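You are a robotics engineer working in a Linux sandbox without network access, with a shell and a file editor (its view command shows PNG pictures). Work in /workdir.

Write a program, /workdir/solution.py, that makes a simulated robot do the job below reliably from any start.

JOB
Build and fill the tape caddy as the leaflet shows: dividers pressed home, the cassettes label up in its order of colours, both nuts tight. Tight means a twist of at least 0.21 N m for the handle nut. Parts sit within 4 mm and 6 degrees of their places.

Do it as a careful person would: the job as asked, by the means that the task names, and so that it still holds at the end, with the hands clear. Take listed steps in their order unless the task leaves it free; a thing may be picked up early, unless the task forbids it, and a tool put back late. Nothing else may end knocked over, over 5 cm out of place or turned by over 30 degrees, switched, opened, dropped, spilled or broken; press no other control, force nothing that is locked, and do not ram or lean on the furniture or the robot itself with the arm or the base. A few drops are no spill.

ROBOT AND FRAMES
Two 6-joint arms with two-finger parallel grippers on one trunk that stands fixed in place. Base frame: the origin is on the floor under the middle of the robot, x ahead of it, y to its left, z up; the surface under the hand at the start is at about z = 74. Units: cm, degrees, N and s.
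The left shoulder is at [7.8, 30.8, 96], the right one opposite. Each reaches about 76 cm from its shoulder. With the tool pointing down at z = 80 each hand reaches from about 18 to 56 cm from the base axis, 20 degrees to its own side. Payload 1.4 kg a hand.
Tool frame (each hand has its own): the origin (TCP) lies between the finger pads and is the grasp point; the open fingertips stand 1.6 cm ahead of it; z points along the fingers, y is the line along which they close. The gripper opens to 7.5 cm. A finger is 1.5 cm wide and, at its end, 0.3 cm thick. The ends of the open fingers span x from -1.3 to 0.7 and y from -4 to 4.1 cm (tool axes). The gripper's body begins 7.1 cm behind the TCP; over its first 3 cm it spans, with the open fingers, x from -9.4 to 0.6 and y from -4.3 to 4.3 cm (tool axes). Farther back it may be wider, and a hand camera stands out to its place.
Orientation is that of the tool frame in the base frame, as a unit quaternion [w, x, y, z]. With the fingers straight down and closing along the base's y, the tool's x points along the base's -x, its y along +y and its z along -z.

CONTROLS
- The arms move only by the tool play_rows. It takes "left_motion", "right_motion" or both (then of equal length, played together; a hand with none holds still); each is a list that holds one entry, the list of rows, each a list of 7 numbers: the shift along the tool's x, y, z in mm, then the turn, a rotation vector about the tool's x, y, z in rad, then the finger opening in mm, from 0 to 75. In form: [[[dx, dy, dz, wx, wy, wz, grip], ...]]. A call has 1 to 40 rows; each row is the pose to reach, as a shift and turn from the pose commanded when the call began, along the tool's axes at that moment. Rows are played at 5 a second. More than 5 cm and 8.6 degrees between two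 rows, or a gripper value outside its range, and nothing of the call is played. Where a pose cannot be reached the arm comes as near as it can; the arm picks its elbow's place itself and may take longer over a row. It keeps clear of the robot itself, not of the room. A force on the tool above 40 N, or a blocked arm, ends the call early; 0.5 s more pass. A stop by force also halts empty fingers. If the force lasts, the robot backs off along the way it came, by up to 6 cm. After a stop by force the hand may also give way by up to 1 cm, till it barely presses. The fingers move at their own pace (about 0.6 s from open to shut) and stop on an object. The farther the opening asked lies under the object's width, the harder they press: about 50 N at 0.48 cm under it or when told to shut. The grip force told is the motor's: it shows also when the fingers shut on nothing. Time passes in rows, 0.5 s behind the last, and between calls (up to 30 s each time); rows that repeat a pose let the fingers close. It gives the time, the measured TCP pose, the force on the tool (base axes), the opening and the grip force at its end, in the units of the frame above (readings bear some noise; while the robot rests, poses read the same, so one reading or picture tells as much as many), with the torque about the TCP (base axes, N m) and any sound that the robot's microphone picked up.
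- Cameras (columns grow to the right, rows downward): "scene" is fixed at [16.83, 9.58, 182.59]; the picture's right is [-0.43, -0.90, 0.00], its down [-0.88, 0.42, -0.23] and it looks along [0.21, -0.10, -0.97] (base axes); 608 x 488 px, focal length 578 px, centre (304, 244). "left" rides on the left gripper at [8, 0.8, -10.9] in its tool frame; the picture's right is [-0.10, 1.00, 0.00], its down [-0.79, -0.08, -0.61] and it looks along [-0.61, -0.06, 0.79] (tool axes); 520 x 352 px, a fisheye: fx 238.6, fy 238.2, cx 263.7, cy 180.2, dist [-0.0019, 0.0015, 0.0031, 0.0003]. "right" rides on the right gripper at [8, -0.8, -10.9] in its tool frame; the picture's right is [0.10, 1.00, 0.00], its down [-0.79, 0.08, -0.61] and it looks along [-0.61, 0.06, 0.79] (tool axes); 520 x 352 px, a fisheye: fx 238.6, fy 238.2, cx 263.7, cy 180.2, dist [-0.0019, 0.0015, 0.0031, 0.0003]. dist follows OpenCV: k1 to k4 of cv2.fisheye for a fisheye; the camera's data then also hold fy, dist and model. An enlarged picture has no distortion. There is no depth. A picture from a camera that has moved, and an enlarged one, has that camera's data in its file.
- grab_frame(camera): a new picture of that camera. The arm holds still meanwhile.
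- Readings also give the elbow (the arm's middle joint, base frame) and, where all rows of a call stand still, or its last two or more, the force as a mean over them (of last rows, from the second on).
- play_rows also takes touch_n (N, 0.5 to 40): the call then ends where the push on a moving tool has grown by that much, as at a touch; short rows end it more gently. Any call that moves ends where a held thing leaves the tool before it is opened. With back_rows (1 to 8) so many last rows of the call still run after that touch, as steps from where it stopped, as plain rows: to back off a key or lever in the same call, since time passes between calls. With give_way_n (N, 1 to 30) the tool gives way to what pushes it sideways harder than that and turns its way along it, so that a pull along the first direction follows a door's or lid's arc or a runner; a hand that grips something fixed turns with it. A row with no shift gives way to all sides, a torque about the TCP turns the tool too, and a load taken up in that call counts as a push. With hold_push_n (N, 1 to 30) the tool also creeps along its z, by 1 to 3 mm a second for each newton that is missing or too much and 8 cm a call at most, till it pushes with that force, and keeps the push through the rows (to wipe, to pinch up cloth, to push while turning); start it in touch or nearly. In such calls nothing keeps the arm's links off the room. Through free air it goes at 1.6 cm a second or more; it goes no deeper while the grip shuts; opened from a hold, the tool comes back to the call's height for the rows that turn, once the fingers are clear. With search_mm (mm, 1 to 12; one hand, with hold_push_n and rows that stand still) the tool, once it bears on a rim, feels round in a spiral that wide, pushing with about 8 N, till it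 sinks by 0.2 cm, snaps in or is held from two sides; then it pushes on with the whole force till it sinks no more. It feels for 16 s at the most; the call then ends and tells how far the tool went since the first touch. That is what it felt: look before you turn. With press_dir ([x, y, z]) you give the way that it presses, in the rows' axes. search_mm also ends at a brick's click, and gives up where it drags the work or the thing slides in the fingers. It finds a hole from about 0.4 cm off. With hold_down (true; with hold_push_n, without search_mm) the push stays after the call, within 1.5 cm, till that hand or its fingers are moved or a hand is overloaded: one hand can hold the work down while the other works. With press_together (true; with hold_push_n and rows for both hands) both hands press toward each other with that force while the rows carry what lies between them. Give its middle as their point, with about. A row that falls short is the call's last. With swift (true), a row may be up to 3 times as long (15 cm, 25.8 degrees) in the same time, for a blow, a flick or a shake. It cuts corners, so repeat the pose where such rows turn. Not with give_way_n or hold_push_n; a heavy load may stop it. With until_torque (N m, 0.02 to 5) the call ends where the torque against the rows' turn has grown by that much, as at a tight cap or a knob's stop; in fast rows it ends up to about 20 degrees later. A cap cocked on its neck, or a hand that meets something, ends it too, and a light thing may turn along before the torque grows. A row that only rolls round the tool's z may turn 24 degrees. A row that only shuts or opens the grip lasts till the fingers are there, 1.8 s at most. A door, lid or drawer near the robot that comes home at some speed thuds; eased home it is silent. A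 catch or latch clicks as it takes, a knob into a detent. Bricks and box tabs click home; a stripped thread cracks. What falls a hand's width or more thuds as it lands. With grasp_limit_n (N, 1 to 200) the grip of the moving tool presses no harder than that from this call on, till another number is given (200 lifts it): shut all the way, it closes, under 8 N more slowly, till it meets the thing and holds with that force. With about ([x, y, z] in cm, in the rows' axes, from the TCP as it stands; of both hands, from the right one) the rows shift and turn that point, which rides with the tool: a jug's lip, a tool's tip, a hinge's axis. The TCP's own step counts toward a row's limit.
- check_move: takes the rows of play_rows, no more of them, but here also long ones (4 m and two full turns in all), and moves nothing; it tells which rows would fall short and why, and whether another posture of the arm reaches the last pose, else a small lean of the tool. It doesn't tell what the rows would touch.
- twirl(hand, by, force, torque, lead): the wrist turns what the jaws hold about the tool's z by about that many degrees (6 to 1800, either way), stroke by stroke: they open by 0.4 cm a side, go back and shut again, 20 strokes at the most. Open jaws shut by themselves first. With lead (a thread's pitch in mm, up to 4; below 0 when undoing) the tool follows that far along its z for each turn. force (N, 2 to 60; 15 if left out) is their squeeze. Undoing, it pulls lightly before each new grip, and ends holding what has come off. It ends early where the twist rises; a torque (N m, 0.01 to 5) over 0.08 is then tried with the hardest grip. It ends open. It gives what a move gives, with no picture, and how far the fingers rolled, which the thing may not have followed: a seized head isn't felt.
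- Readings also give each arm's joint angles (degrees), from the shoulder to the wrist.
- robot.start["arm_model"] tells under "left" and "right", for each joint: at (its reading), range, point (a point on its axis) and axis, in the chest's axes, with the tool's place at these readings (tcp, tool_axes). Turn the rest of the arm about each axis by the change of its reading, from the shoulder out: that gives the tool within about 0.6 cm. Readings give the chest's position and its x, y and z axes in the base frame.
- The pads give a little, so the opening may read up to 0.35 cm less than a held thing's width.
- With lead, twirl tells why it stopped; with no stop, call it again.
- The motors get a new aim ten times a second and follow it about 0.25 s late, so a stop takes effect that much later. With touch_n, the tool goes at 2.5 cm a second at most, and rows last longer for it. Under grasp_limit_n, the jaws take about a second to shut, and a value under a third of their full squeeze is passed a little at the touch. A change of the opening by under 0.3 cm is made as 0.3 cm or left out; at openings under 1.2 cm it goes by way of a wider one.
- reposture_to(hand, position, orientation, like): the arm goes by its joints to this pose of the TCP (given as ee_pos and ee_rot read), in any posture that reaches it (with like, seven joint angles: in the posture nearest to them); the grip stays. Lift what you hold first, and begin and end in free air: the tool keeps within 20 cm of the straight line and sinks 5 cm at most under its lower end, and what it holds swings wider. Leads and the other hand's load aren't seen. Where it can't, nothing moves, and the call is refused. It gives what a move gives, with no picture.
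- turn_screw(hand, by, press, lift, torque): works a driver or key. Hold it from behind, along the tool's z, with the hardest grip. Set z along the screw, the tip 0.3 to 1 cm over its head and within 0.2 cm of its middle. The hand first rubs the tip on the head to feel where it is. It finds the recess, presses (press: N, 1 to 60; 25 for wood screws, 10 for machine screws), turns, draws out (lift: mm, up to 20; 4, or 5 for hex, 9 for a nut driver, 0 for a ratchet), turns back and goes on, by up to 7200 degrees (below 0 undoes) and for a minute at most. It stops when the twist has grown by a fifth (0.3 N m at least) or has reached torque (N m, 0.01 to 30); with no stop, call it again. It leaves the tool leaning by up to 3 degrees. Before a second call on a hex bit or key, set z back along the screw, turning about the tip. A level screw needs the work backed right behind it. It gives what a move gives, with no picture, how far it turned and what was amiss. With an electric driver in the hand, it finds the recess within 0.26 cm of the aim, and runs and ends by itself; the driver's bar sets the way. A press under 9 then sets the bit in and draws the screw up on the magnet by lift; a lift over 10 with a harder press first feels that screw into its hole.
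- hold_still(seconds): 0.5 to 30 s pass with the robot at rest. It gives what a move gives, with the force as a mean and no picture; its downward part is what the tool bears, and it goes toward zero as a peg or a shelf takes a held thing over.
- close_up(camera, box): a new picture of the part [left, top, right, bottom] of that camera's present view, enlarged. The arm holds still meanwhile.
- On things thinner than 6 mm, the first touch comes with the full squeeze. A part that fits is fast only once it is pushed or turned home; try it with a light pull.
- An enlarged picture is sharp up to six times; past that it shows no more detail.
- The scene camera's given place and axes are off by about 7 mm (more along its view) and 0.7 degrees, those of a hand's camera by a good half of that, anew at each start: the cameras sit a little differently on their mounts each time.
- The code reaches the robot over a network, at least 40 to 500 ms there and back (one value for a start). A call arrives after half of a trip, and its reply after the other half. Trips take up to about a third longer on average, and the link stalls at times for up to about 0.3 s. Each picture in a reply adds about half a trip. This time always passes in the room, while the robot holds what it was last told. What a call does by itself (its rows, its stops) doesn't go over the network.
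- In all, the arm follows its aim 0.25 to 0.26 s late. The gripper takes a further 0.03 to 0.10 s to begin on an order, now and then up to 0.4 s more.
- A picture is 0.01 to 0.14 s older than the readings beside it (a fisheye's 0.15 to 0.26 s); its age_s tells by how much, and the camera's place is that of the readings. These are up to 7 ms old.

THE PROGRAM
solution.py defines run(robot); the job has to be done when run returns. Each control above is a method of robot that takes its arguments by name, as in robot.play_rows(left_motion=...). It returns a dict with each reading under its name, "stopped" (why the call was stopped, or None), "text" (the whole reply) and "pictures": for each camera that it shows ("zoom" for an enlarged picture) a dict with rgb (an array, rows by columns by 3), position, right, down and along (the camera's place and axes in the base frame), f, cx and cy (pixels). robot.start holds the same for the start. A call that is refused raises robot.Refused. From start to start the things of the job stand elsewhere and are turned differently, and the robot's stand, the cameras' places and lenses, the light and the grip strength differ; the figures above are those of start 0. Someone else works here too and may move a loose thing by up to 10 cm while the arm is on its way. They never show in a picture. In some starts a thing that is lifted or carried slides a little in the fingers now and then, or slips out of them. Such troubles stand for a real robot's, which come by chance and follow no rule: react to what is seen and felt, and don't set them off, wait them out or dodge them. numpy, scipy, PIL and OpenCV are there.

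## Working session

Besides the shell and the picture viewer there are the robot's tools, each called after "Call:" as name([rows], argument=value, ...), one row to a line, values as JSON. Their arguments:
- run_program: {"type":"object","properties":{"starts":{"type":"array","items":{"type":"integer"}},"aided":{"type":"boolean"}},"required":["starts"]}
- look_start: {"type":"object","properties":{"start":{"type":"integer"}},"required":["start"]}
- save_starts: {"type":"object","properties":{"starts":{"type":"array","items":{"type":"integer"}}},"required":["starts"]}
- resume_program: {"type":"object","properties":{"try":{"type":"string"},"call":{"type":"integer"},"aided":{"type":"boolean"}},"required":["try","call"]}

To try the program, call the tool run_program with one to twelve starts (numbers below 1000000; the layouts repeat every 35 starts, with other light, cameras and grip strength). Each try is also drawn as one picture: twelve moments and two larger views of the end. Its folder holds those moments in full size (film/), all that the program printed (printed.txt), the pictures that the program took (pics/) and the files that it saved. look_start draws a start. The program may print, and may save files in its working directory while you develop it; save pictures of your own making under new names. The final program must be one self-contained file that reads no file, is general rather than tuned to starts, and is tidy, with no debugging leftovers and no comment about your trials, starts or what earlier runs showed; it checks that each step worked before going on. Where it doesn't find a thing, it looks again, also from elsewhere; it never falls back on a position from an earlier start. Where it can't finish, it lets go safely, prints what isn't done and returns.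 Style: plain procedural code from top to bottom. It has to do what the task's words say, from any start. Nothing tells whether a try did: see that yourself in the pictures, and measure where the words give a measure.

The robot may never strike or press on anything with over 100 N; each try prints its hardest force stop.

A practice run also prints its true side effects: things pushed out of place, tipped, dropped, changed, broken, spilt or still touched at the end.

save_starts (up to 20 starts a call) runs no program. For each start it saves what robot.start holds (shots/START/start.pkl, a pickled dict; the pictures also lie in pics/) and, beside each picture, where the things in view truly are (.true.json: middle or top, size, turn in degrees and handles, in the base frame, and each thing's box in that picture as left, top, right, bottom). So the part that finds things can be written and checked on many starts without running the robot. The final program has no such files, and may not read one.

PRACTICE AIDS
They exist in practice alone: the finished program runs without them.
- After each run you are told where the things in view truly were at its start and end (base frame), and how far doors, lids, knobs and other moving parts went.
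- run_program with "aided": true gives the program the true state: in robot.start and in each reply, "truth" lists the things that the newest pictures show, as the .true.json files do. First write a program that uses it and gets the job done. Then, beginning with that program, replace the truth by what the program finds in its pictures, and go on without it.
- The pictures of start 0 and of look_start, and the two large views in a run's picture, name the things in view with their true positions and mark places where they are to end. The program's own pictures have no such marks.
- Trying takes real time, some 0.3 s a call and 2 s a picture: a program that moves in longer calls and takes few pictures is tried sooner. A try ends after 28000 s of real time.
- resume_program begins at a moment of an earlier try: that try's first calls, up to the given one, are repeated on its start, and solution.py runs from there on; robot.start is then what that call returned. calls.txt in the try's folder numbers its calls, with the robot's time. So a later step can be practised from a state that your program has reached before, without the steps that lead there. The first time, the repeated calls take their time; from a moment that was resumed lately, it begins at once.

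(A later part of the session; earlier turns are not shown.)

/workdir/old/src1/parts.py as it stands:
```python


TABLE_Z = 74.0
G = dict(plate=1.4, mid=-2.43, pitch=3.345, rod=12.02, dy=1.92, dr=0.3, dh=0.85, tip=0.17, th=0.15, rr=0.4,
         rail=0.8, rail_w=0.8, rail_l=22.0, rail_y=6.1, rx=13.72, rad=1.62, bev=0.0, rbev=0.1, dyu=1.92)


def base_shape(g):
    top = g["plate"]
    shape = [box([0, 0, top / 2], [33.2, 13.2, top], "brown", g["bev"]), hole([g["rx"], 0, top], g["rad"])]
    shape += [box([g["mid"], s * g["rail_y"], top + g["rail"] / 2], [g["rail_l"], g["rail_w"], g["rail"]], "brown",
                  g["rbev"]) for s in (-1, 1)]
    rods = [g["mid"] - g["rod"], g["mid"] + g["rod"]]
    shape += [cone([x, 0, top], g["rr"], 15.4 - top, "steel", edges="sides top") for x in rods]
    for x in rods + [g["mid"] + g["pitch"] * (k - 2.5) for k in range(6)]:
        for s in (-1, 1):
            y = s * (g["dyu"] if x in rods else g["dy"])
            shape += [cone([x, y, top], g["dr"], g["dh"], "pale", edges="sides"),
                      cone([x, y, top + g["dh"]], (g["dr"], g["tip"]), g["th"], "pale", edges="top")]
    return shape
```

View /workdir/v/a.jpg

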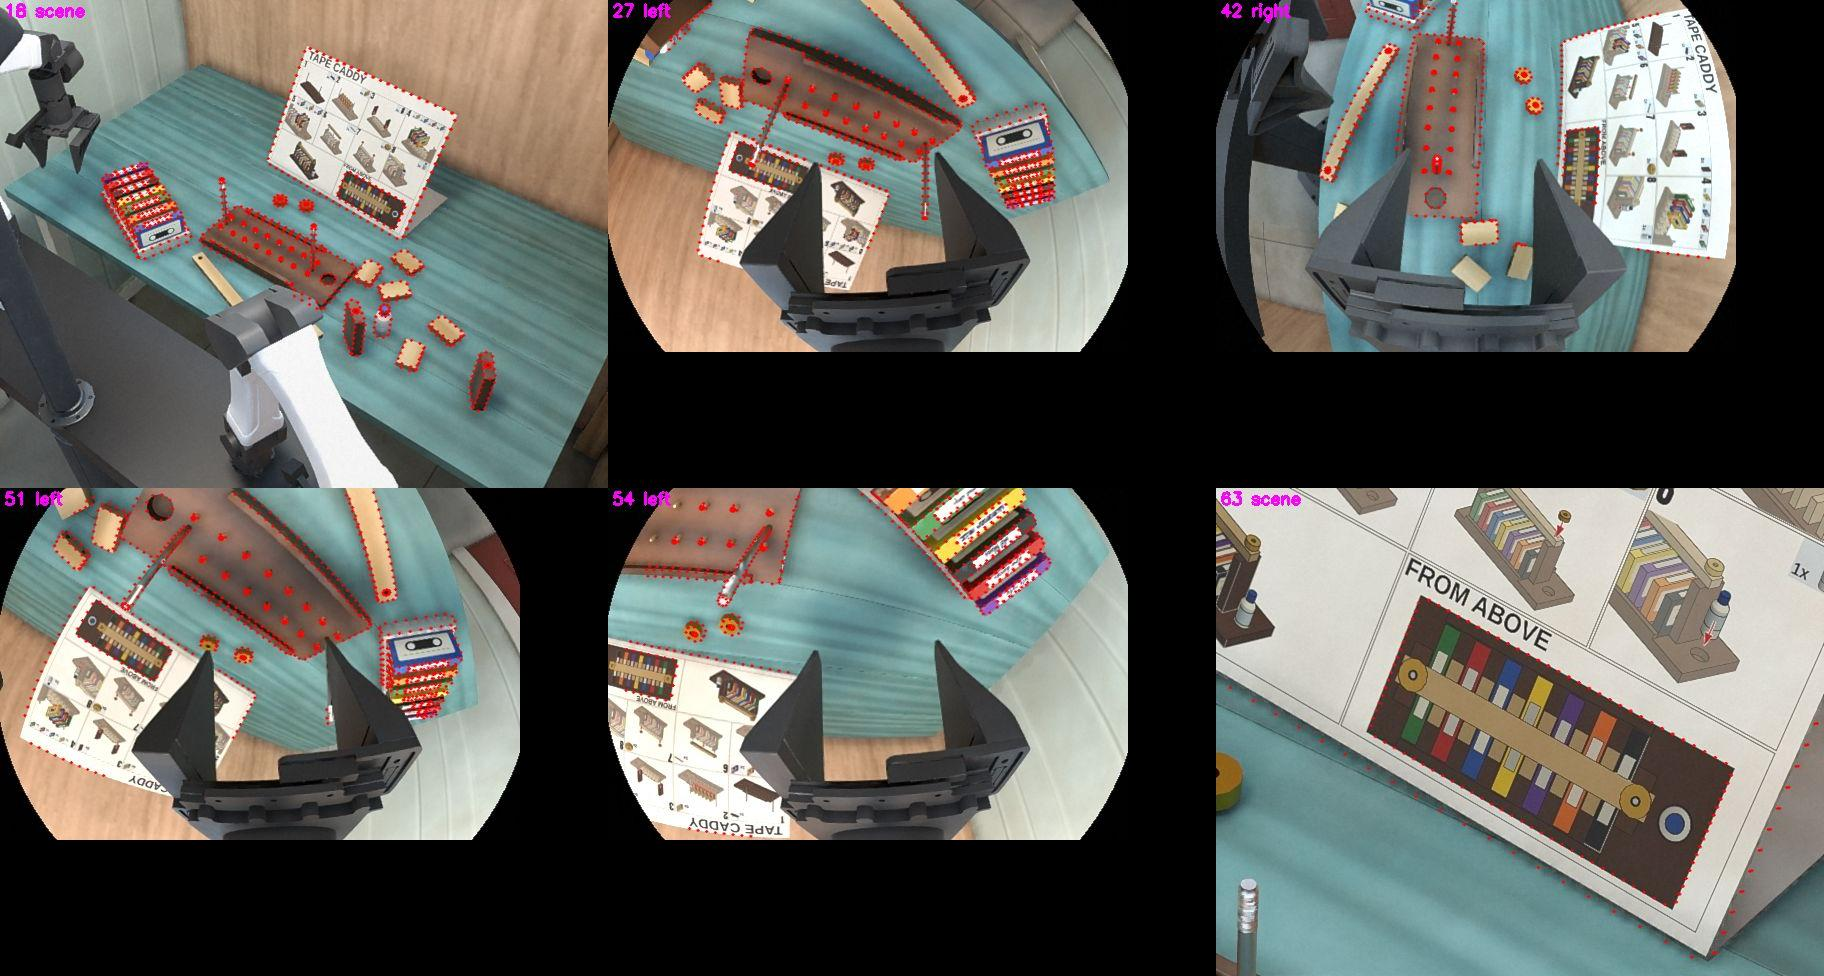

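```bash
cd /workdir && wc -l src/*.py && cat build.py && cat src/kin.py src/state.py
```

```text
    54 src/cam.py
    58 src/coll.py
    40 src/devcal.py
    12 src/devcal_fn.py
    39 src/devmove.py
    40 src/devrun.py
    17 src/devtruth.py
    67 src/exp0.py
    41 src/exp1.py
    31 src/exp2.py
    25 src/exp3.py
    18 src/exp4.py
     5 src/exp5.py
   206 src/find.py
    31 src/goal.py
   152 src/kin.py
   233 src/look.py
   248 src/move.py
   141 src/parts.py
   192 src/plan.py
   109 src/shapes.py
   154 src/state.py
   146 src/survey.py
   126 src/track.py
  2185 total
import sys
mods='kin state cam shapes parts track look find move plan goal survey'.split()+sys.argv[1:]
open('/workdir/solution.py','w').write(''.join(open(f'/workdir/src/{m}.py').read() for m in mods))
"""Builds and fills the tape caddy.

One Kalman filter holds the arms' calibration and the pose of every part. Pictures are matched against
solid models of the parts, a planner finds grasps and regrasps, and each step is checked and retried.
Units: cm, radians unless named otherwise, N.
"""
from functools import lru_cache

import cv2
import numpy as np
from scipy.optimize import linear_sum_assignment
from scipy.spatial import ConvexHull
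from scipy.spatial.transform import Rotation

HANDS = ("left", "right")
TABLE = 74.0
DEG = np.pi / 180
UP = np.array([0.0, 0.0, 1.0])
ARM = {}
RANDOM = np.random.default_rng(0)


# ---------------------------------------------------------------- poses and arm kinematics

def rot(v):
    return cv2.Rodrigues(np.asarray(v, float).reshape(3, 1))[0]


def rotvec(R):
    return Rotation.from_matrix(R).as_rotvec()


def unit(v):
    return v / (np.linalg.norm(v, axis=-1, keepdims=True) + 1e-12)


def pose(R, p):
    R, p = np.asarray(R, float), np.asarray(p, float)
    T = np.zeros(np.broadcast_shapes(R.shape[:-2], p.shape[:-1]) + (4, 4))
    T[..., :3, :3], T[..., :3, 3], T[..., 3, 3] = R, p, 1
    return T


def shift(p):
    return pose(np.eye(3), p)


def spin(angle):
    c, s = np.cos(angle), np.sin(angle)
    return pose(np.stack([c, -s, 0 * c, s, c, 0 * c, 0 * c, 0 * c, 1 + 0 * c], -1).reshape(np.shape(c) + (3, 3)), 0 * UP)


def inv(T):
    R = np.swapaxes(T[..., :3, :3], -1, -2)
    return pose(R, -(R @ T[..., :3, 3:])[..., 0])


def apply(T, P):
    return np.asarray(P, float) @ T[:3, :3].T + T[:3, 3]


def moved(T, d):
    """T shifted by d[:3] and turned by d[3:], both in its own axes."""
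    return T @ pose(rot(d[3:]), d[:3])


def offset(T0, T):
    d = inv(T0) @ T
    return np.r_[d[:3, 3], rotvec(d[:3, :3])]


def adjoint(T):
    A = np.zeros((6, 6))
    A[:3, :3] = A[3:, 3:] = T[:3, :3]
    A[:3, 3:] = np.cross(np.eye(3), T[:3, 3]) @ T[:3, :3]
    return A


def read_pose(reply, hand):
    w, x, y, z = reply[hand + "_ee_rot"]
    return pose(Rotation.from_quat([x, y, z, w]).as_matrix(), reply[hand + "_ee_pos"])


def load_arms(start):
    """Link lengths and joint ranges, from the robot's own arm model."""
    chest = np.array(start["chest position"], float)
    for hand in HANDS:
        m = start["arm_model"][hand]
        used = [0, 1, 3, 4, 5, 6]
        q = np.radians(np.array(m["at"])[used])
        P = np.array(m["point"], float)[used] + chest
        A = unit(np.array(m["axis"], float)[used])
        u, _, vt = np.linalg.svd(np.array(m["tool_axes"], float).T)
        tool = pose(u @ vt, np.array(m["tcp"]) + chest)
        wrist = P[4] + A[4] * np.dot(P[5] - P[4], A[4])
        fore = P[3] - P[2]
        screws = np.zeros((6, 4, 4))
        screws[:, :3, :3], screws[:, :3, 3] = np.cross(np.eye(3), A[:, None]), np.cross(P, A)
        ARM[hand] = dict(
            q=q, P=P, A=A, screws=screws, tool=tool, side=A[0][2], foot=P[0],
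            range=np.radians(np.array(m["range"])[used]), out=np.linalg.norm((P[1] - P[0])[:2]), height=P[1][2],
            upper=np.linalg.norm(P[2] - P[1]), fore=np.linalg.norm(fore),
            bend=q[1] + q[2] - np.arctan2(np.linalg.norm(fore[:2]), fore[2]),
            drop=np.linalg.norm(wrist - P[3]), wrist=apply(inv(tool), wrist))


def forward(hand, q):
    """Tool pose, joint points and joint axes at joint angles q of any leading shape."""
    a = ARM[hand]
    T, points, axes = np.eye(4), [], []
    for j, K in enumerate(a["screws"]):
        turn = (q[..., j] - a["q"][j])[..., None, None]
        T = T @ (np.eye(4) + np.sin(turn) * K + (1 - np.cos(turn)) * (K @ K))
        points.append(T[..., :3, :3] @ a["P"][j] + T[..., :3, 3])
        axes.append(T[..., :3, :3] @ a["A"][j])
    return T @ a["tool"], np.stack(points, -2), np.stack(axes, -2)


def inverse(hand, T, zero=0.0):
    """Joint readings for tool poses of any leading shape, and the degrees left to the nearest limit."""
    a = ARM[hand]
    R = T[..., :3, :3]
    W = T[..., :3, 3] + R @ a["wrist"] - a["foot"] * [1, 1, 0]
    az = np.arctan2(W[..., 1], W[..., 0])
    c, s = np.cos(az), np.sin(az)
    z, x = R[..., 2], R[..., 0]
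    zr, zn = z[..., 0] * c + z[..., 1] * s, -z[..., 0] * s + z[..., 1] * c
    pitch = np.arctan2(zr, z[..., 2]) % (2 * np.pi)
    r = np.hypot(W[..., 0], W[..., 1]) - a["drop"] * np.sin(pitch) - a["out"]
    h = W[..., 2] - a["drop"] * np.cos(pitch) - a["height"]
    d = np.hypot(r, h)
    elbow = np.arccos(np.clip((d * d - a["upper"] ** 2 - a["fore"] ** 2) / (2 * a["upper"] * a["fore"]), -1, 1))
    q2 = np.arctan2(r, h) - np.arctan2(a["fore"] * np.sin(elbow), a["upper"] + a["fore"] * np.cos(elbow))
    q3 = elbow + a["bend"]
    ahead = np.stack([-np.cos(pitch) * c, -np.cos(pitch) * s, np.sin(pitch)], -1)
    roll = np.arctan2(-np.sum(x * np.cross(ahead, z), -1), -np.sum(x * ahead, -1))
    q = np.stack([az * a["side"], q2, q3, pitch - q2 - q3,
                  np.pi / 2 - a["side"] * np.arcsin(np.clip(zn, -1, 1)), -a["side"] * roll], -1) - zero
    room = np.degrees(np.minimum(q - a["range"][:, 0], a["range"][:, 1] - q).min(-1))
    return q, np.minimum(room, (a["upper"] + a["fore"] - d) * 6)


def gravity_torques(hand, q):
    """The joints' load from the arm's own weight, in N m."""
    T, P, A = forward(hand, q)
    masses = [((P[1] + P[2]) / 2, 1.0, 2), ((P[2] + P[3]) / 2, 0.9, 3), (0.3 * P[3] + 0.7 * P[4], 0.45, 4),
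              (apply(T, [-4.4, 0, -15]), 0.4, 5), (apply(T, [-4.0, 0, -9]), 0.7, 6)]
    torque = np.zeros(6)
    for centre, mass, joints in masses:
        arm = centre - P[:joints]
        torque[:joints] += 0.0981 * mass * (A[:joints, 1] * arm[:, 0] - A[:joints, 0] * arm[:, 1])
    return torque


# ---------------------------------------------------------------- the filter: calibration and poses

VALUE, BLOCK, PARENT, THING = {}, {}, {}, {}
FILTER = {"cov": np.zeros((0, 0))}


def variances(cm, degrees):
    return np.diag(np.r_[np.broadcast_to(cm, 3), np.broadcast_to(degrees, 3) * DEG] ** 2)


def set_block(name, value, cov, parent=None):
    """Start or restart six states of the filter: a pose in its parent's frame, or one number for each joint."""
    if name not in BLOCK:
        BLOCK[name] = slice(len(FILTER["cov"]), len(FILTER["cov"]) + 6)
        FILTER["cov"] = np.pad(FILTER["cov"], (0, 6))
    own, P = BLOCK[name], FILTER["cov"]
    P[own, :] = P[:, own] = 0
    P[own, own] = cov
    VALUE[name], PARENT[name] = value, parent


def loosen(name, cov):
    FILTER["cov"][BLOCK[name], BLOCK[name]] += cov


def level_cov(T, cm, degrees, lean=0.03):
    """The uncertainty, in its own axes, of a thing that rests on a level surface."""
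    A = adjoint(pose(T[:3, :3].T, 0 * UP))
    return A @ variances([cm, cm, 0.1 * lean], [lean, lean, degrees]) @ A.T


PLAY = np.array([0.08, 0.06, 0.06, 0.15, 0.12, 0.2]) * DEG


def start_filter(start):
    load_arms(start)
    set_block("scene camera", camera_pose(start["pictures"]["scene"]), variances([0.6, 0.6, 1.0], 0.6))
    for hand in HANDS:
        a, tool = ARM[hand], read_pose(start, hand)
        a.update(mount=inv(tool) @ camera_pose(start["pictures"][hand]), lens=start["pictures"][hand], command=tool,
                 joints=inverse(hand, tool)[0], gap=start[hand + "_finger_gap"], grip=75.0, held=None,
                 claims=[])
        set_block(hand + " foot", shift(a["foot"]), variances(0.7, [0.6, 0.9, 0.2]))
        set_block(hand + " zero", np.zeros(6), variances(np.array([0.8, 0.8, 0.8]) * DEG, 2.2))
        set_block(hand + " sag", np.array([0, 0.04, 0.02, 0.55, 0.7, 0.5]) * DEG,
                  variances(np.array([0.01, 0.05, 0.08]) * DEG, [0.3, 0.3, 0.5]))
        set_block(hand + " play", np.zeros(6), np.diag(PLAY ** 2))
        set_block(hand + " camera", a["mount"], variances(0.3, 0.35), hand)


def note_joints(hand, q):
    """Take in new joint readings. What was known of a joint's play fades as the joint moves."""
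    keep = np.exp(-np.abs(q - ARM[hand]["joints"]) / (3 * DEG))
    own, P = BLOCK[hand + " play"], FILTER["cov"]
    P[own, :] *= keep[:, None]
    P[:, own] *= keep
    P[own, own] += np.diag(PLAY ** 2 * (1 - keep ** 2))
    VALUE[hand + " play"] = VALUE[hand + " play"] * keep
    ARM[hand]["joints"] = q


def foot_error(hand):
    return VALUE[hand + " foot"] @ shift(-ARM[hand]["foot"])


def joint_error(hand, q):
    return VALUE[hand + " zero"] + VALUE[hand + " sag"] * gravity_torques(hand, q) + VALUE[hand + " play"]


def frame(name):
    """The true pose of a hand, a camera or a thing, and how it moves with the filter's states."""
    if name is None:
        return np.eye(4), np.zeros((6, len(FILTER["cov"])))
    if name not in HANDS:
        T, J = frame(PARENT[name])
        T = T @ VALUE[name]
        J[:, BLOCK[name]] += adjoint(T)
        return T, J
    q, J = ARM[name]["joints"], frame(None)[1]
    T, points, axes = forward(name, q + joint_error(name, q))
    screws = adjoint(foot_error(name)) @ np.vstack([np.cross(points, axes).T, axes.T])
    J[:, BLOCK[name + " zero"]] = J[:, BLOCK[name + " play"]] = screws
    J[:, BLOCK[name + " sag"]] = screws * gravity_torques(name, q)
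    J[:, BLOCK[name + " foot"]] = adjoint(VALUE[name + " foot"])
    return foot_error(name) @ T, J


def where(name):
    if name in HANDS:
        return frame(name)[0]
    return VALUE[name] if PARENT[name] is None else where(PARENT[name]) @ VALUE[name]


def relative(a, b):
    """The pose of b as seen from a, its rates with the filter's states and its covariance in b's axes."""
    (Ta, Ja), (Tb, Jb) = frame(a), frame(b)
    H = adjoint(inv(Tb)) @ (Jb - Ja)
    return inv(Ta) @ Tb, H, H @ FILTER["cov"] @ H.T


def update_filter(H, before, change, after):
    """A measurement has changed a relative pose by change, and its covariance from before to after."""
    gain = np.linalg.solve(before, H @ FILTER["cov"]).T
    P = FILTER["cov"] - gain @ (before - after) @ gain.T
    FILTER["cov"] = (P + P.T) / 2
    step = gain @ change
    for name, own in BLOCK.items():
        VALUE[name] = moved(VALUE[name], step[own]) if VALUE[name].ndim == 2 else VALUE[name] + step[own]


def solve(hand, T):
    """Rough joint readings that bring the true tool to the poses T, and the room left to the limits."""
    return inverse(hand, inv(foot_error(hand)) @ T, VALUE[hand + " zero"])


def solve_exactly(hand, T):
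    q = inverse(hand, inv(foot_error(hand)) @ T)[0]
    return q - joint_error(hand, q - joint_error(hand, q))


def turn_block(name, F):
    """Give a thing other axes, turned by F, without changing what is known of it."""
    A, own, P = adjoint(inv(F)), BLOCK[name], FILTER["cov"]
    VALUE[name] = VALUE[name] @ F
    P[own, :] = A @ P[own, :]
    P[:, own] = P[:, own] @ A.T


def tie(name, to, noise):
    """Make a new thing's error follow that of the frame it was found from, but for the noise."""
    _, H, cov = relative(to, name)
    P, gain = FILTER["cov"], np.zeros(H.T.shape)
    gain[BLOCK[name]] = np.linalg.solve(cov + noise, H @ P).T[BLOCK[name]]
    A = np.eye(len(P)) - gain @ H
    FILTER["cov"] = A @ P @ A.T + gain @ noise @ gain.T


def attach(name, parent):
    """From now on a thing rides with this hand or thing (None: it stays where it is)."""
    T, H, cov = relative(parent, name)
    own, P = BLOCK[name], FILTER["cov"]
    cross = H @ P
    P[own, :], P[:, own] = cross, cross.T
    P[own, own] = cov
    VALUE[name], PARENT[name] = T, parent


def observe(a, b, T, noise):
    """Tell the filter that b lies at T as seen from a, with this covariance in b's axes."""
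    T0, H, cov = relative(a, b)
    gain = cov @ np.linalg.inv(cov + noise)
    update_filter(H, cov, gain @ offset(T0, T), cov - gain @ cov)
```

```bash
cd /workdir && cat src/cam.py src/shapes.py src/parts.py
```

```text
# ---------------------------------------------------------------- cameras

def camera_pose(pic):
    u, _, vt = np.linalg.svd(np.column_stack([pic["right"], pic["down"], pic["along"]]))
    return pose(u @ vt, pic["position"])


def project(pic, P):
    """Pixels of points given in the camera's frame."""
    centre = np.array([pic["cx"], pic["cy"]]) - 0.5
    if "dist" not in pic:
        return centre + pic["f"] * P[..., :2] / np.maximum(P[..., 2:], 1e-3)
    r = np.hypot(P[..., 0], P[..., 1]) + 1e-9
    a = np.arctan2(r, P[..., 2])
    k = pic["dist"]
    s = a * (1 + a ** 2 * (k[0] + a ** 2 * (k[1] + a ** 2 * (k[2] + a ** 2 * k[3])))) / r
    return centre + P[..., :2] * s[..., None] * [pic["f"], pic["fy"]]


def rays(pic, uv):
    """Unit directions, in the camera's frame, of pixels."""
    x, y = (uv[..., 0] + 0.5 - pic["cx"]) / pic["f"], (uv[..., 1] + 0.5 - pic["cy"]) / pic.get("fy", pic["f"])
    if "dist" not in pic:
        return unit(np.stack([x, y, np.ones_like(x)], -1))
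    r = np.hypot(x, y) + 1e-9
    a, k = r, pic["dist"]
    for _ in range(4):
        a = r / (1 + a ** 2 * (k[0] + a ** 2 * (k[1] + a ** 2 * (k[2] + a ** 2 * k[3]))))
    return np.stack([np.sin(a) * x / r, np.sin(a) * y / r, np.cos(a)], -1)


def in_view(pic, uv, border):
    h, w = pic["rgb"].shape[:2]
    ok = (uv[..., 0] > border) & (uv[..., 0] < w - 1 - border) & (uv[..., 1] > border) & (uv[..., 1] < h - 1 - border)
    if "dist" in pic:
        ok &= np.hypot(uv[..., 0] - pic["cx"], uv[..., 1] - pic["cy"]) < 250 - border
    return ok


def smooth(pic, sigma):
    key = "blur %.1f" % sigma
    if key not in pic:
        pic[key] = cv2.GaussianBlur(pic["rgb"].astype(np.float32), (0, 0), sigma)
    return pic[key]


def pick_pixels(image, uv):
    """The image's values at pixel places of any leading shape."""
    flat = np.asarray(uv, np.float32).reshape(-1, 2)
    grid = np.pad(flat, ((0, 512 - len(flat) % 512), (0, 0))).reshape(-1, 512, 2)
    values = cv2.remap(image, grid, None, cv2.INTER_LINEAR, borderMode=cv2.BORDER_REPLICATE)
    return values.reshape((-1,) + image.shape[2:])[:len(flat)].reshape(uv.shape[:-1] + image.shape[2:])


# ---------------------------------------------------------------- solids, and how a camera sees them

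PAINT = dict(table=(110, 165, 160), pale=(232, 198, 132), brown=(150, 102, 76), brass=(228, 175, 42),
             white=(235, 232, 222), hole=(45, 35, 25), tray=(200, 198, 185), cap=(70, 110, 215),
             green=(55, 145, 65), red=(205, 45, 40), blue=(55, 100, 200), yellow=(240, 205, 45),
             purple=(110, 55, 160), orange=(240, 125, 45), black=(52, 54, 54))


def box(centre, size, paint, bevel=0.0, edges=True):
    half = np.array(size, float) / 2
    return dict(kind="box", T=shift(centre), half=half, paint=paint, bevel=bevel, edges=edges,
                normals=np.vstack([np.eye(3), -np.eye(3)]), offsets=np.tile(half, 2), reach=np.linalg.norm(half))


def cone(foot, radii, height, paint, turn=(0, 0, 0), edges="sides top foot"):
    """A cylinder or a cone's stump that stands on foot, along z turned by turn."""
    a = np.arange(16) * np.pi / 8
    r0, r1 = np.broadcast_to(radii, 2)
    slope = np.arctan2(r0 - r1, height)
    normals = np.vstack([np.column_stack([np.cos(a) * np.cos(slope), np.sin(a) * np.cos(slope),
                                          np.full(16, np.sin(slope))]), UP, -UP])
    R = rot(turn)
    return dict(kind="cone", T=pose(R, foot + R[:, 2] * height / 2), radii=(r0, r1), paint=paint, edges=edges,
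                half=np.array([max(r0, r1), max(r0, r1), height / 2]), normals=normals,
                offsets=np.r_[np.full(16, (r0 + r1) / 2 * np.cos(slope)), height / 2, height / 2],
                reach=np.hypot(max(r0, r1), height / 2))


def hole(centre, radius):
    """The dark mouth of a hole in a top or bottom face."""
    return cone(centre, radius, 0.004, "hole", (np.pi * (centre[2] < 0), 0, 0), "top")


def hull(points, grow):
    points = np.array(points, float)
    middle = points.mean(0)
    planes = np.unique(np.round(ConvexHull(points - middle).equations, 5), axis=0)
    return dict(kind="hull", T=shift(middle), paint="robot", edges=False, normals=planes[:, :3],
                offsets=grow - planes[:, 3], reach=np.linalg.norm(points - middle, axis=1).max() + 2 * grow)


def spread_out(shape, T):
    return [(T @ s["T"], s) for s in shape]


def cast(origin, directions, solids):
    """For each ray: the distance to the first solid, its index (-1 for none) and the normal there."""
    n = len(directions)
    depth, index, normal = np.full(n, np.inf), np.full(n, -1), np.zeros((n, 3))
    for k, (T, s) in enumerate(solids):
        to = T[:3, 3] - origin
        across = np.sum(to * to, -1) - np.sum(to * directions, 1) ** 2
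        near = np.flatnonzero(across < s["reach"] ** 2)
        if len(near) == 0:
            continue
        normals = s["normals"] @ T[:3, :3].T
        rate = directions[near] @ normals.T + 1e-12
        t = (s["offsets"] + (to[near] if to.ndim == 2 else to) @ normals.T) / rate
        entries = np.where(rate < 0, t, -np.inf)
        face = entries.argmax(1)
        enter = entries[np.arange(len(near)), face]
        hit = (enter < np.where(rate > 0, t, np.inf).min(1)) & (enter > 0) & (enter < depth[near])
        depth[near[hit]], index[near[hit]], normal[near[hit]] = enter[hit], k, normals[face[hit]]
    return depth, index, normal


def outline(s, eye, spacing):
    """The edges of a solid as seen from eye: a list of (points, tangents) in the solid's frame."""
    found, half = [], s["half"]

    def line(a, b):
        length = np.linalg.norm(b - a)
        n = int(np.clip(length / spacing, 1, 30) + 0.99)
        found.append((a + np.outer((np.arange(n) + 0.5) / n, b - a), np.tile((b - a) / length, (n, 1))))

    if s["kind"] == "box":
        for i in range(3):
            j, k = (i + 1) % 3, (i + 2) % 3
            for sj, sk in ((1, 1), (1, -1), (-1, 1), (-1, -1)):
                seen = int(sj * eye[j] > half[j]) + int(sk * eye[k] > half[k])
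                if seen == 0 or half[i] < 0.15:
                    continue
                mid, out, along = np.zeros(3), np.zeros(3), np.eye(3)[i]
                mid[j], mid[k], out[j], out[k] = sj * (half[j] - s["bevel"]), sk * (half[k] - s["bevel"]), sj, sk
                if seen == 1:
                    out[j], out[k] = mid[k] - eye[k], eye[j] - mid[j]
                    out *= np.sign(out[j] * sj + out[k] * sk)
                mid += s["bevel"] * unit(out)
                end = along * (half[i] - min(0.15, half[i] / 3))
                line(mid - end, mid + end)
        return found
    r0, r1 = s["radii"]
    facing = np.arctan2(eye[1], eye[0])
    spread = np.arccos(np.clip((r0 + (r1 - r0) * (eye[2] + half[2]) / (2 * half[2]))
                               / (np.hypot(eye[0], eye[1]) + 1e-9), -1, 1))
    if "sides" in s["edges"] and 0.05 < spread < 3.1:
        for a in (facing - spread, facing + spread):
            c = np.array([np.cos(a), np.sin(a), 0])
            line(c * r0 - half[2] * UP, c * r1 + half[2] * UP)
    for name, r, z in (("top", r1, half[2]), ("foot", r0, -half[2])):
        span = np.pi if np.sign(z) * (eye[2] - z) > 0 else spread
        if name in s["edges"] and (span == np.pi or half[2] > 0.01):
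            n = int(np.clip(2 * span * r / spacing, 8 * span / np.pi, 24) + 0.5)
            a = facing + span * ((np.arange(n) + 0.5) / max(n, 1) * 2 - 1)
            found.append((np.column_stack([r * np.cos(a), r * np.sin(a), np.full(n, z)]),
                          np.column_stack([-np.sin(a), np.cos(a), np.zeros(n)])))
    return found


# ---------------------------------------------------------------- the parts and the robot as solids

PLATE, MIDDLE, PITCH, ROD, ROD_TOP, DOWEL, DOWEL_TOP, RECESS = 2.0, -2.4, 3.35, 12.025, 15.4, 1.9, 3.1, 13.7
COLOURS = ("green", "red", "blue", "yellow", "purple", "orange", "black")
SIZE = dict(divider=(1.4, 6.0, 3.8), upright=(2.0, 5.6, 10.5), cassette=(1.7, 10.9, 6.9), handle=(27.0, 2.6, 1.6),
            nut=(2.92, 2.92, 1.1), bottle=(3.0, 3.0, 7.4), rack=(23.7, 12.4, 2.4), leaflet=(0.2, 42.3, 30.4))
RACK_SLOTS = [np.array([3.3 * (k - 3), 0, 2.85]) for k in range(7)]
PANEL = np.array([-0.11, -10.0, -10.3])


def base_shape():
    shape = [box([0, 0, PLATE / 2], [33.2, 13.2, PLATE], "brown", 0.02), hole([RECESS, 0, PLATE], 1.62)]
    shape += [box([MIDDLE, s * 6.1, PLATE + 0.45], [22.0, 1.0, 0.9], "brown", 0.2) for s in (-1, 1)]
    rods = [MIDDLE - ROD, MIDDLE + ROD]
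    shape += [cone([x, 0, PLATE], 0.38, ROD_TOP - PLATE - 0.1, "steel", edges="sides") for x in rods]
    shape += [cone([x, 0, ROD_TOP - 0.1], (0.38, 0.3), 0.1, "steel", edges="top") for x in rods]
    for x in rods + [MIDDLE + PITCH * (k - 2.5) for k in range(6)]:
        for y in (-DOWEL, DOWEL):
            shape += [cone([x, y, PLATE], 0.3, 0.9, "pale", edges="sides"),
                      cone([x, y, PLATE + 0.9], (0.3, 0.18), 0.2, "pale", edges="top")]
    return shape


def part_shape(kind, colour=None):
    """A part's solids about its middle; the base has its origin on the table."""
    if kind == "base":
        return base_shape()
    if kind == "divider":
        return [box([0, 0, 0], SIZE[kind], "pale", 0.08)]
    if kind == "upright":
        return [box([0, 0, 0], SIZE[kind], "brown", 0.05), hole([0, 0, 5.25], 0.47), hole([0, 0, -5.25], 0.47)]
    if kind == "handle":
        return [box([0, 0, 0], SIZE[kind], "pale", 0.08)] + [
            hole([x, 0, z], 0.49) for x in (-ROD, ROD) for z in (-0.8, 0.8)]
    if kind == "cassette":
        return [box([0, 0, 0], SIZE[kind], colour, 0.1), box([0, 0, 3.45], [1.14, 6.25, 0.02], "white"),
                box([0, 0, 0.3], [1.72, 9.0, 4.4], "sticker", edges=False)]
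    if kind == "nut":
        return [cone([0, 0, -0.55], 1.47, 1.1, "brass"), hole([0, 0, 0.55], 0.41), hole([0, 0, -0.55], 0.41)]
    if kind == "bottle":
        return [cone([0, 0, -3.7], 1.51, 5.25, "white", edges="sides foot"),
                cone([0, 0, 1.55], (1.51, 0.9), 0.75, "white", edges=""), cone([0, 0, 2.33], 0.88, 1.37, "cap")]
    if kind == "leaflet":
        return [box([0, 0, 0], SIZE[kind], "white"), box(PANEL, [0.02, 17.2, 6.85], "brown")]
    return [box([0, 0, 0], SIZE[kind], "tray", 0.05)] + [
        dict(s, T=shift(slot) @ s["T"]) for slot in RACK_SLOTS for s in part_shape("cassette", "mixed")]


def part_blocks(kind):
    """The boxes (pose, half sizes) that stand for a part when paths are checked."""
    if kind == "leaflet":
        return [(shift([1.5, 0, 0]), np.array([2.2, 21.8, 15.8]))]
    if kind != "base":
        return [(np.eye(4), np.array(SIZE[kind]) / 2)]
    boxes = [([0, 0, 1.0], [16.6, 6.6, 1.0])]
    for s in (-1, 1):
        boxes += [([MIDDLE, s * 6.1, 2.45], [11.0, 0.5, 0.45]), ([MIDDLE, s * DOWEL, 2.55], [ROD + 0.3, 0.3, 0.55]),
                  ([MIDDLE + s * ROD, 0, ROD_TOP / 2], [0.45, 0.45, ROD_TOP / 2])]
    return [(shift(centre), np.array(half)) for centre, half in boxes]


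@lru_cache(None)
def part_balls(kind):
    """Points on a part's edges and faces, as balls with no radius."""
    half = np.array(SIZE[kind]) / 2
    grid = np.stack(np.meshgrid(*[np.linspace(-h, h, int(h / 0.55) + 2) for h in half]), -1).reshape(-1, 3)
    grid = grid[np.sum(np.isclose(np.abs(grid), half), 1) >= 2]
    if kind in ("nut", "bottle"):
        grid[:, :2] = unit(grid[:, :2]) * half[0]
    return np.column_stack([grid, np.zeros(len(grid))])


def add_thing(name, kind, T, cov, colour=None, parent=None):
    THING[name] = dict(kind=kind, colour=colour, shape=part_shape(kind, colour), blocks=part_blocks(kind))
    set_block(name, T, cov, parent)


FINGER = [(1.6, -0.6, 0.3), (0.9, -1.2, 0.45), (0.2, -1.85, 0.55), (-0.5, -2.4, 0.65), (-1.2, -3.0, 0.78),
          (-2.4, -4.1, 1.3), (-3.6, -5.5, 1.85), (-4.4, -7.2, 2.2), (-4.9, -9.4, 2.5), (-6.7, -9.4, 2.5)]


@lru_cache(64)
def hand_shape(gap, grow=0.15):
    solids = []
    for s in (-1, 1):
        for part in (FINGER[:5], FINGER[4:7], FINGER[6:]):
            solids.append(hull([(x, s * (gap / 2 + t), z) for z, back, thick in part
                                for x in (back, 0.65) for t in (0, thick)], grow))
    solids.append(hull([(x, y, z) for x in (-9.5, 1.0) for y in (-6.3, 6.3) for z in (-6.0, -8.6)], grow))
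    solids.append(hull([(x, y, z) for x in (-7.5, -1.3) for y in (-3.2, 3.2) for z in (-8.6, -20)], grow))
    return solids


@lru_cache(64)
def hand_balls(hand, gap):
    """The gripper as balls (x, y, z, radius) in the tool frame, with more margin far from the fingertips."""
    balls = []
    for z, back, thick in FINGER:
        for x in np.linspace(back, 0.6, int((0.6 - back) / 1.2) + 2):
            balls += [(x, s * (gap / 2 + t), z, np.clip(-0.05 * (z + 1), 0, 0.25)) for s in (-1, 1) for t in (0, thick)]
    balls += [(x, y, -7.7, 1.35) for x in np.linspace(-8.5, -0.3, 6) for y in np.linspace(-3.4, 3.4, 5)]
    balls += [(-4.4, 0, z, 3.4) for z in (-10.3, -12.3, -14.3)] + [(-8.2, 0, -9.6, 2.0)]
    side = 0.85 if hand == "left" else -0.85
    balls += [(x, side, -12.1, 1.0) for x in np.linspace(-1, 7, 7)] + [(8.6, side, -11.8, 1.75)]
    return np.array(balls)


def arm_balls(hand, q):
    """The wrist, forearm and upper arm as balls, for joint readings of any leading shape."""
    a = ARM[hand]
    q = q + VALUE[hand + " zero"]
    az, pitch = q[..., 0] * a["side"], q[..., 1] + q[..., 2] + q[..., 3]

    def ray(angle):
        return np.stack([np.sin(angle) * np.cos(az), np.sin(angle) * np.sin(az), np.cos(angle)], -1)

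    shoulder = [a["foot"][0], a["foot"][1], a["height"]] + a["out"] * ray(az * 0 + np.pi / 2)
    elbow = shoulder + a["upper"] * ray(q[..., 1])
    fourth = elbow + a["fore"] * ray(q[..., 1] + q[..., 2] - a["bend"])
    wrist = fourth + a["drop"] * ray(pitch)
    points = [wrist, wrist + 5.0 * ray(pitch - np.pi / 2), fourth]
    points += [fourth + (elbow - fourth) * k for k in (0.25, 0.5, 0.75, 1.0)]
    points += [elbow + (shoulder - elbow) * k for k in (0.33, 0.66, 1.0)]
    radii = np.array([3.8, 3.8, 4.6, 3.8, 3.8, 4.2, 5.5, 4.0, 4.0, 5.0])
    points = apply(foot_error(hand), np.stack(points, -2))
    return np.concatenate([points, np.broadcast_to(radii[:, None], points.shape[:-1] + (1,))], -1)


@lru_cache(16)
def lump(radius):
    return hull(radius * unit(np.array(np.meshgrid(*[[-1, 0, 1]] * 3)).reshape(3, -1).T), 0.0)


def arm_solids(hand, with_camera=True):
    T = where(hand)
    solids = spread_out(hand_shape(round(ARM[hand]["gap"], 1)), T)
    if with_camera:
        solids += [(T @ shift([x, 0, -12]), lump(r)) for x, r in ((1.5, 1.6), (4.5, 1.6), (8.5, 2.6))]
    return solids + [(shift(b[:3]), lump(round(b[3] + 1.2, 1))) for b in arm_balls(hand, ARM[hand]["joints"])]
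```

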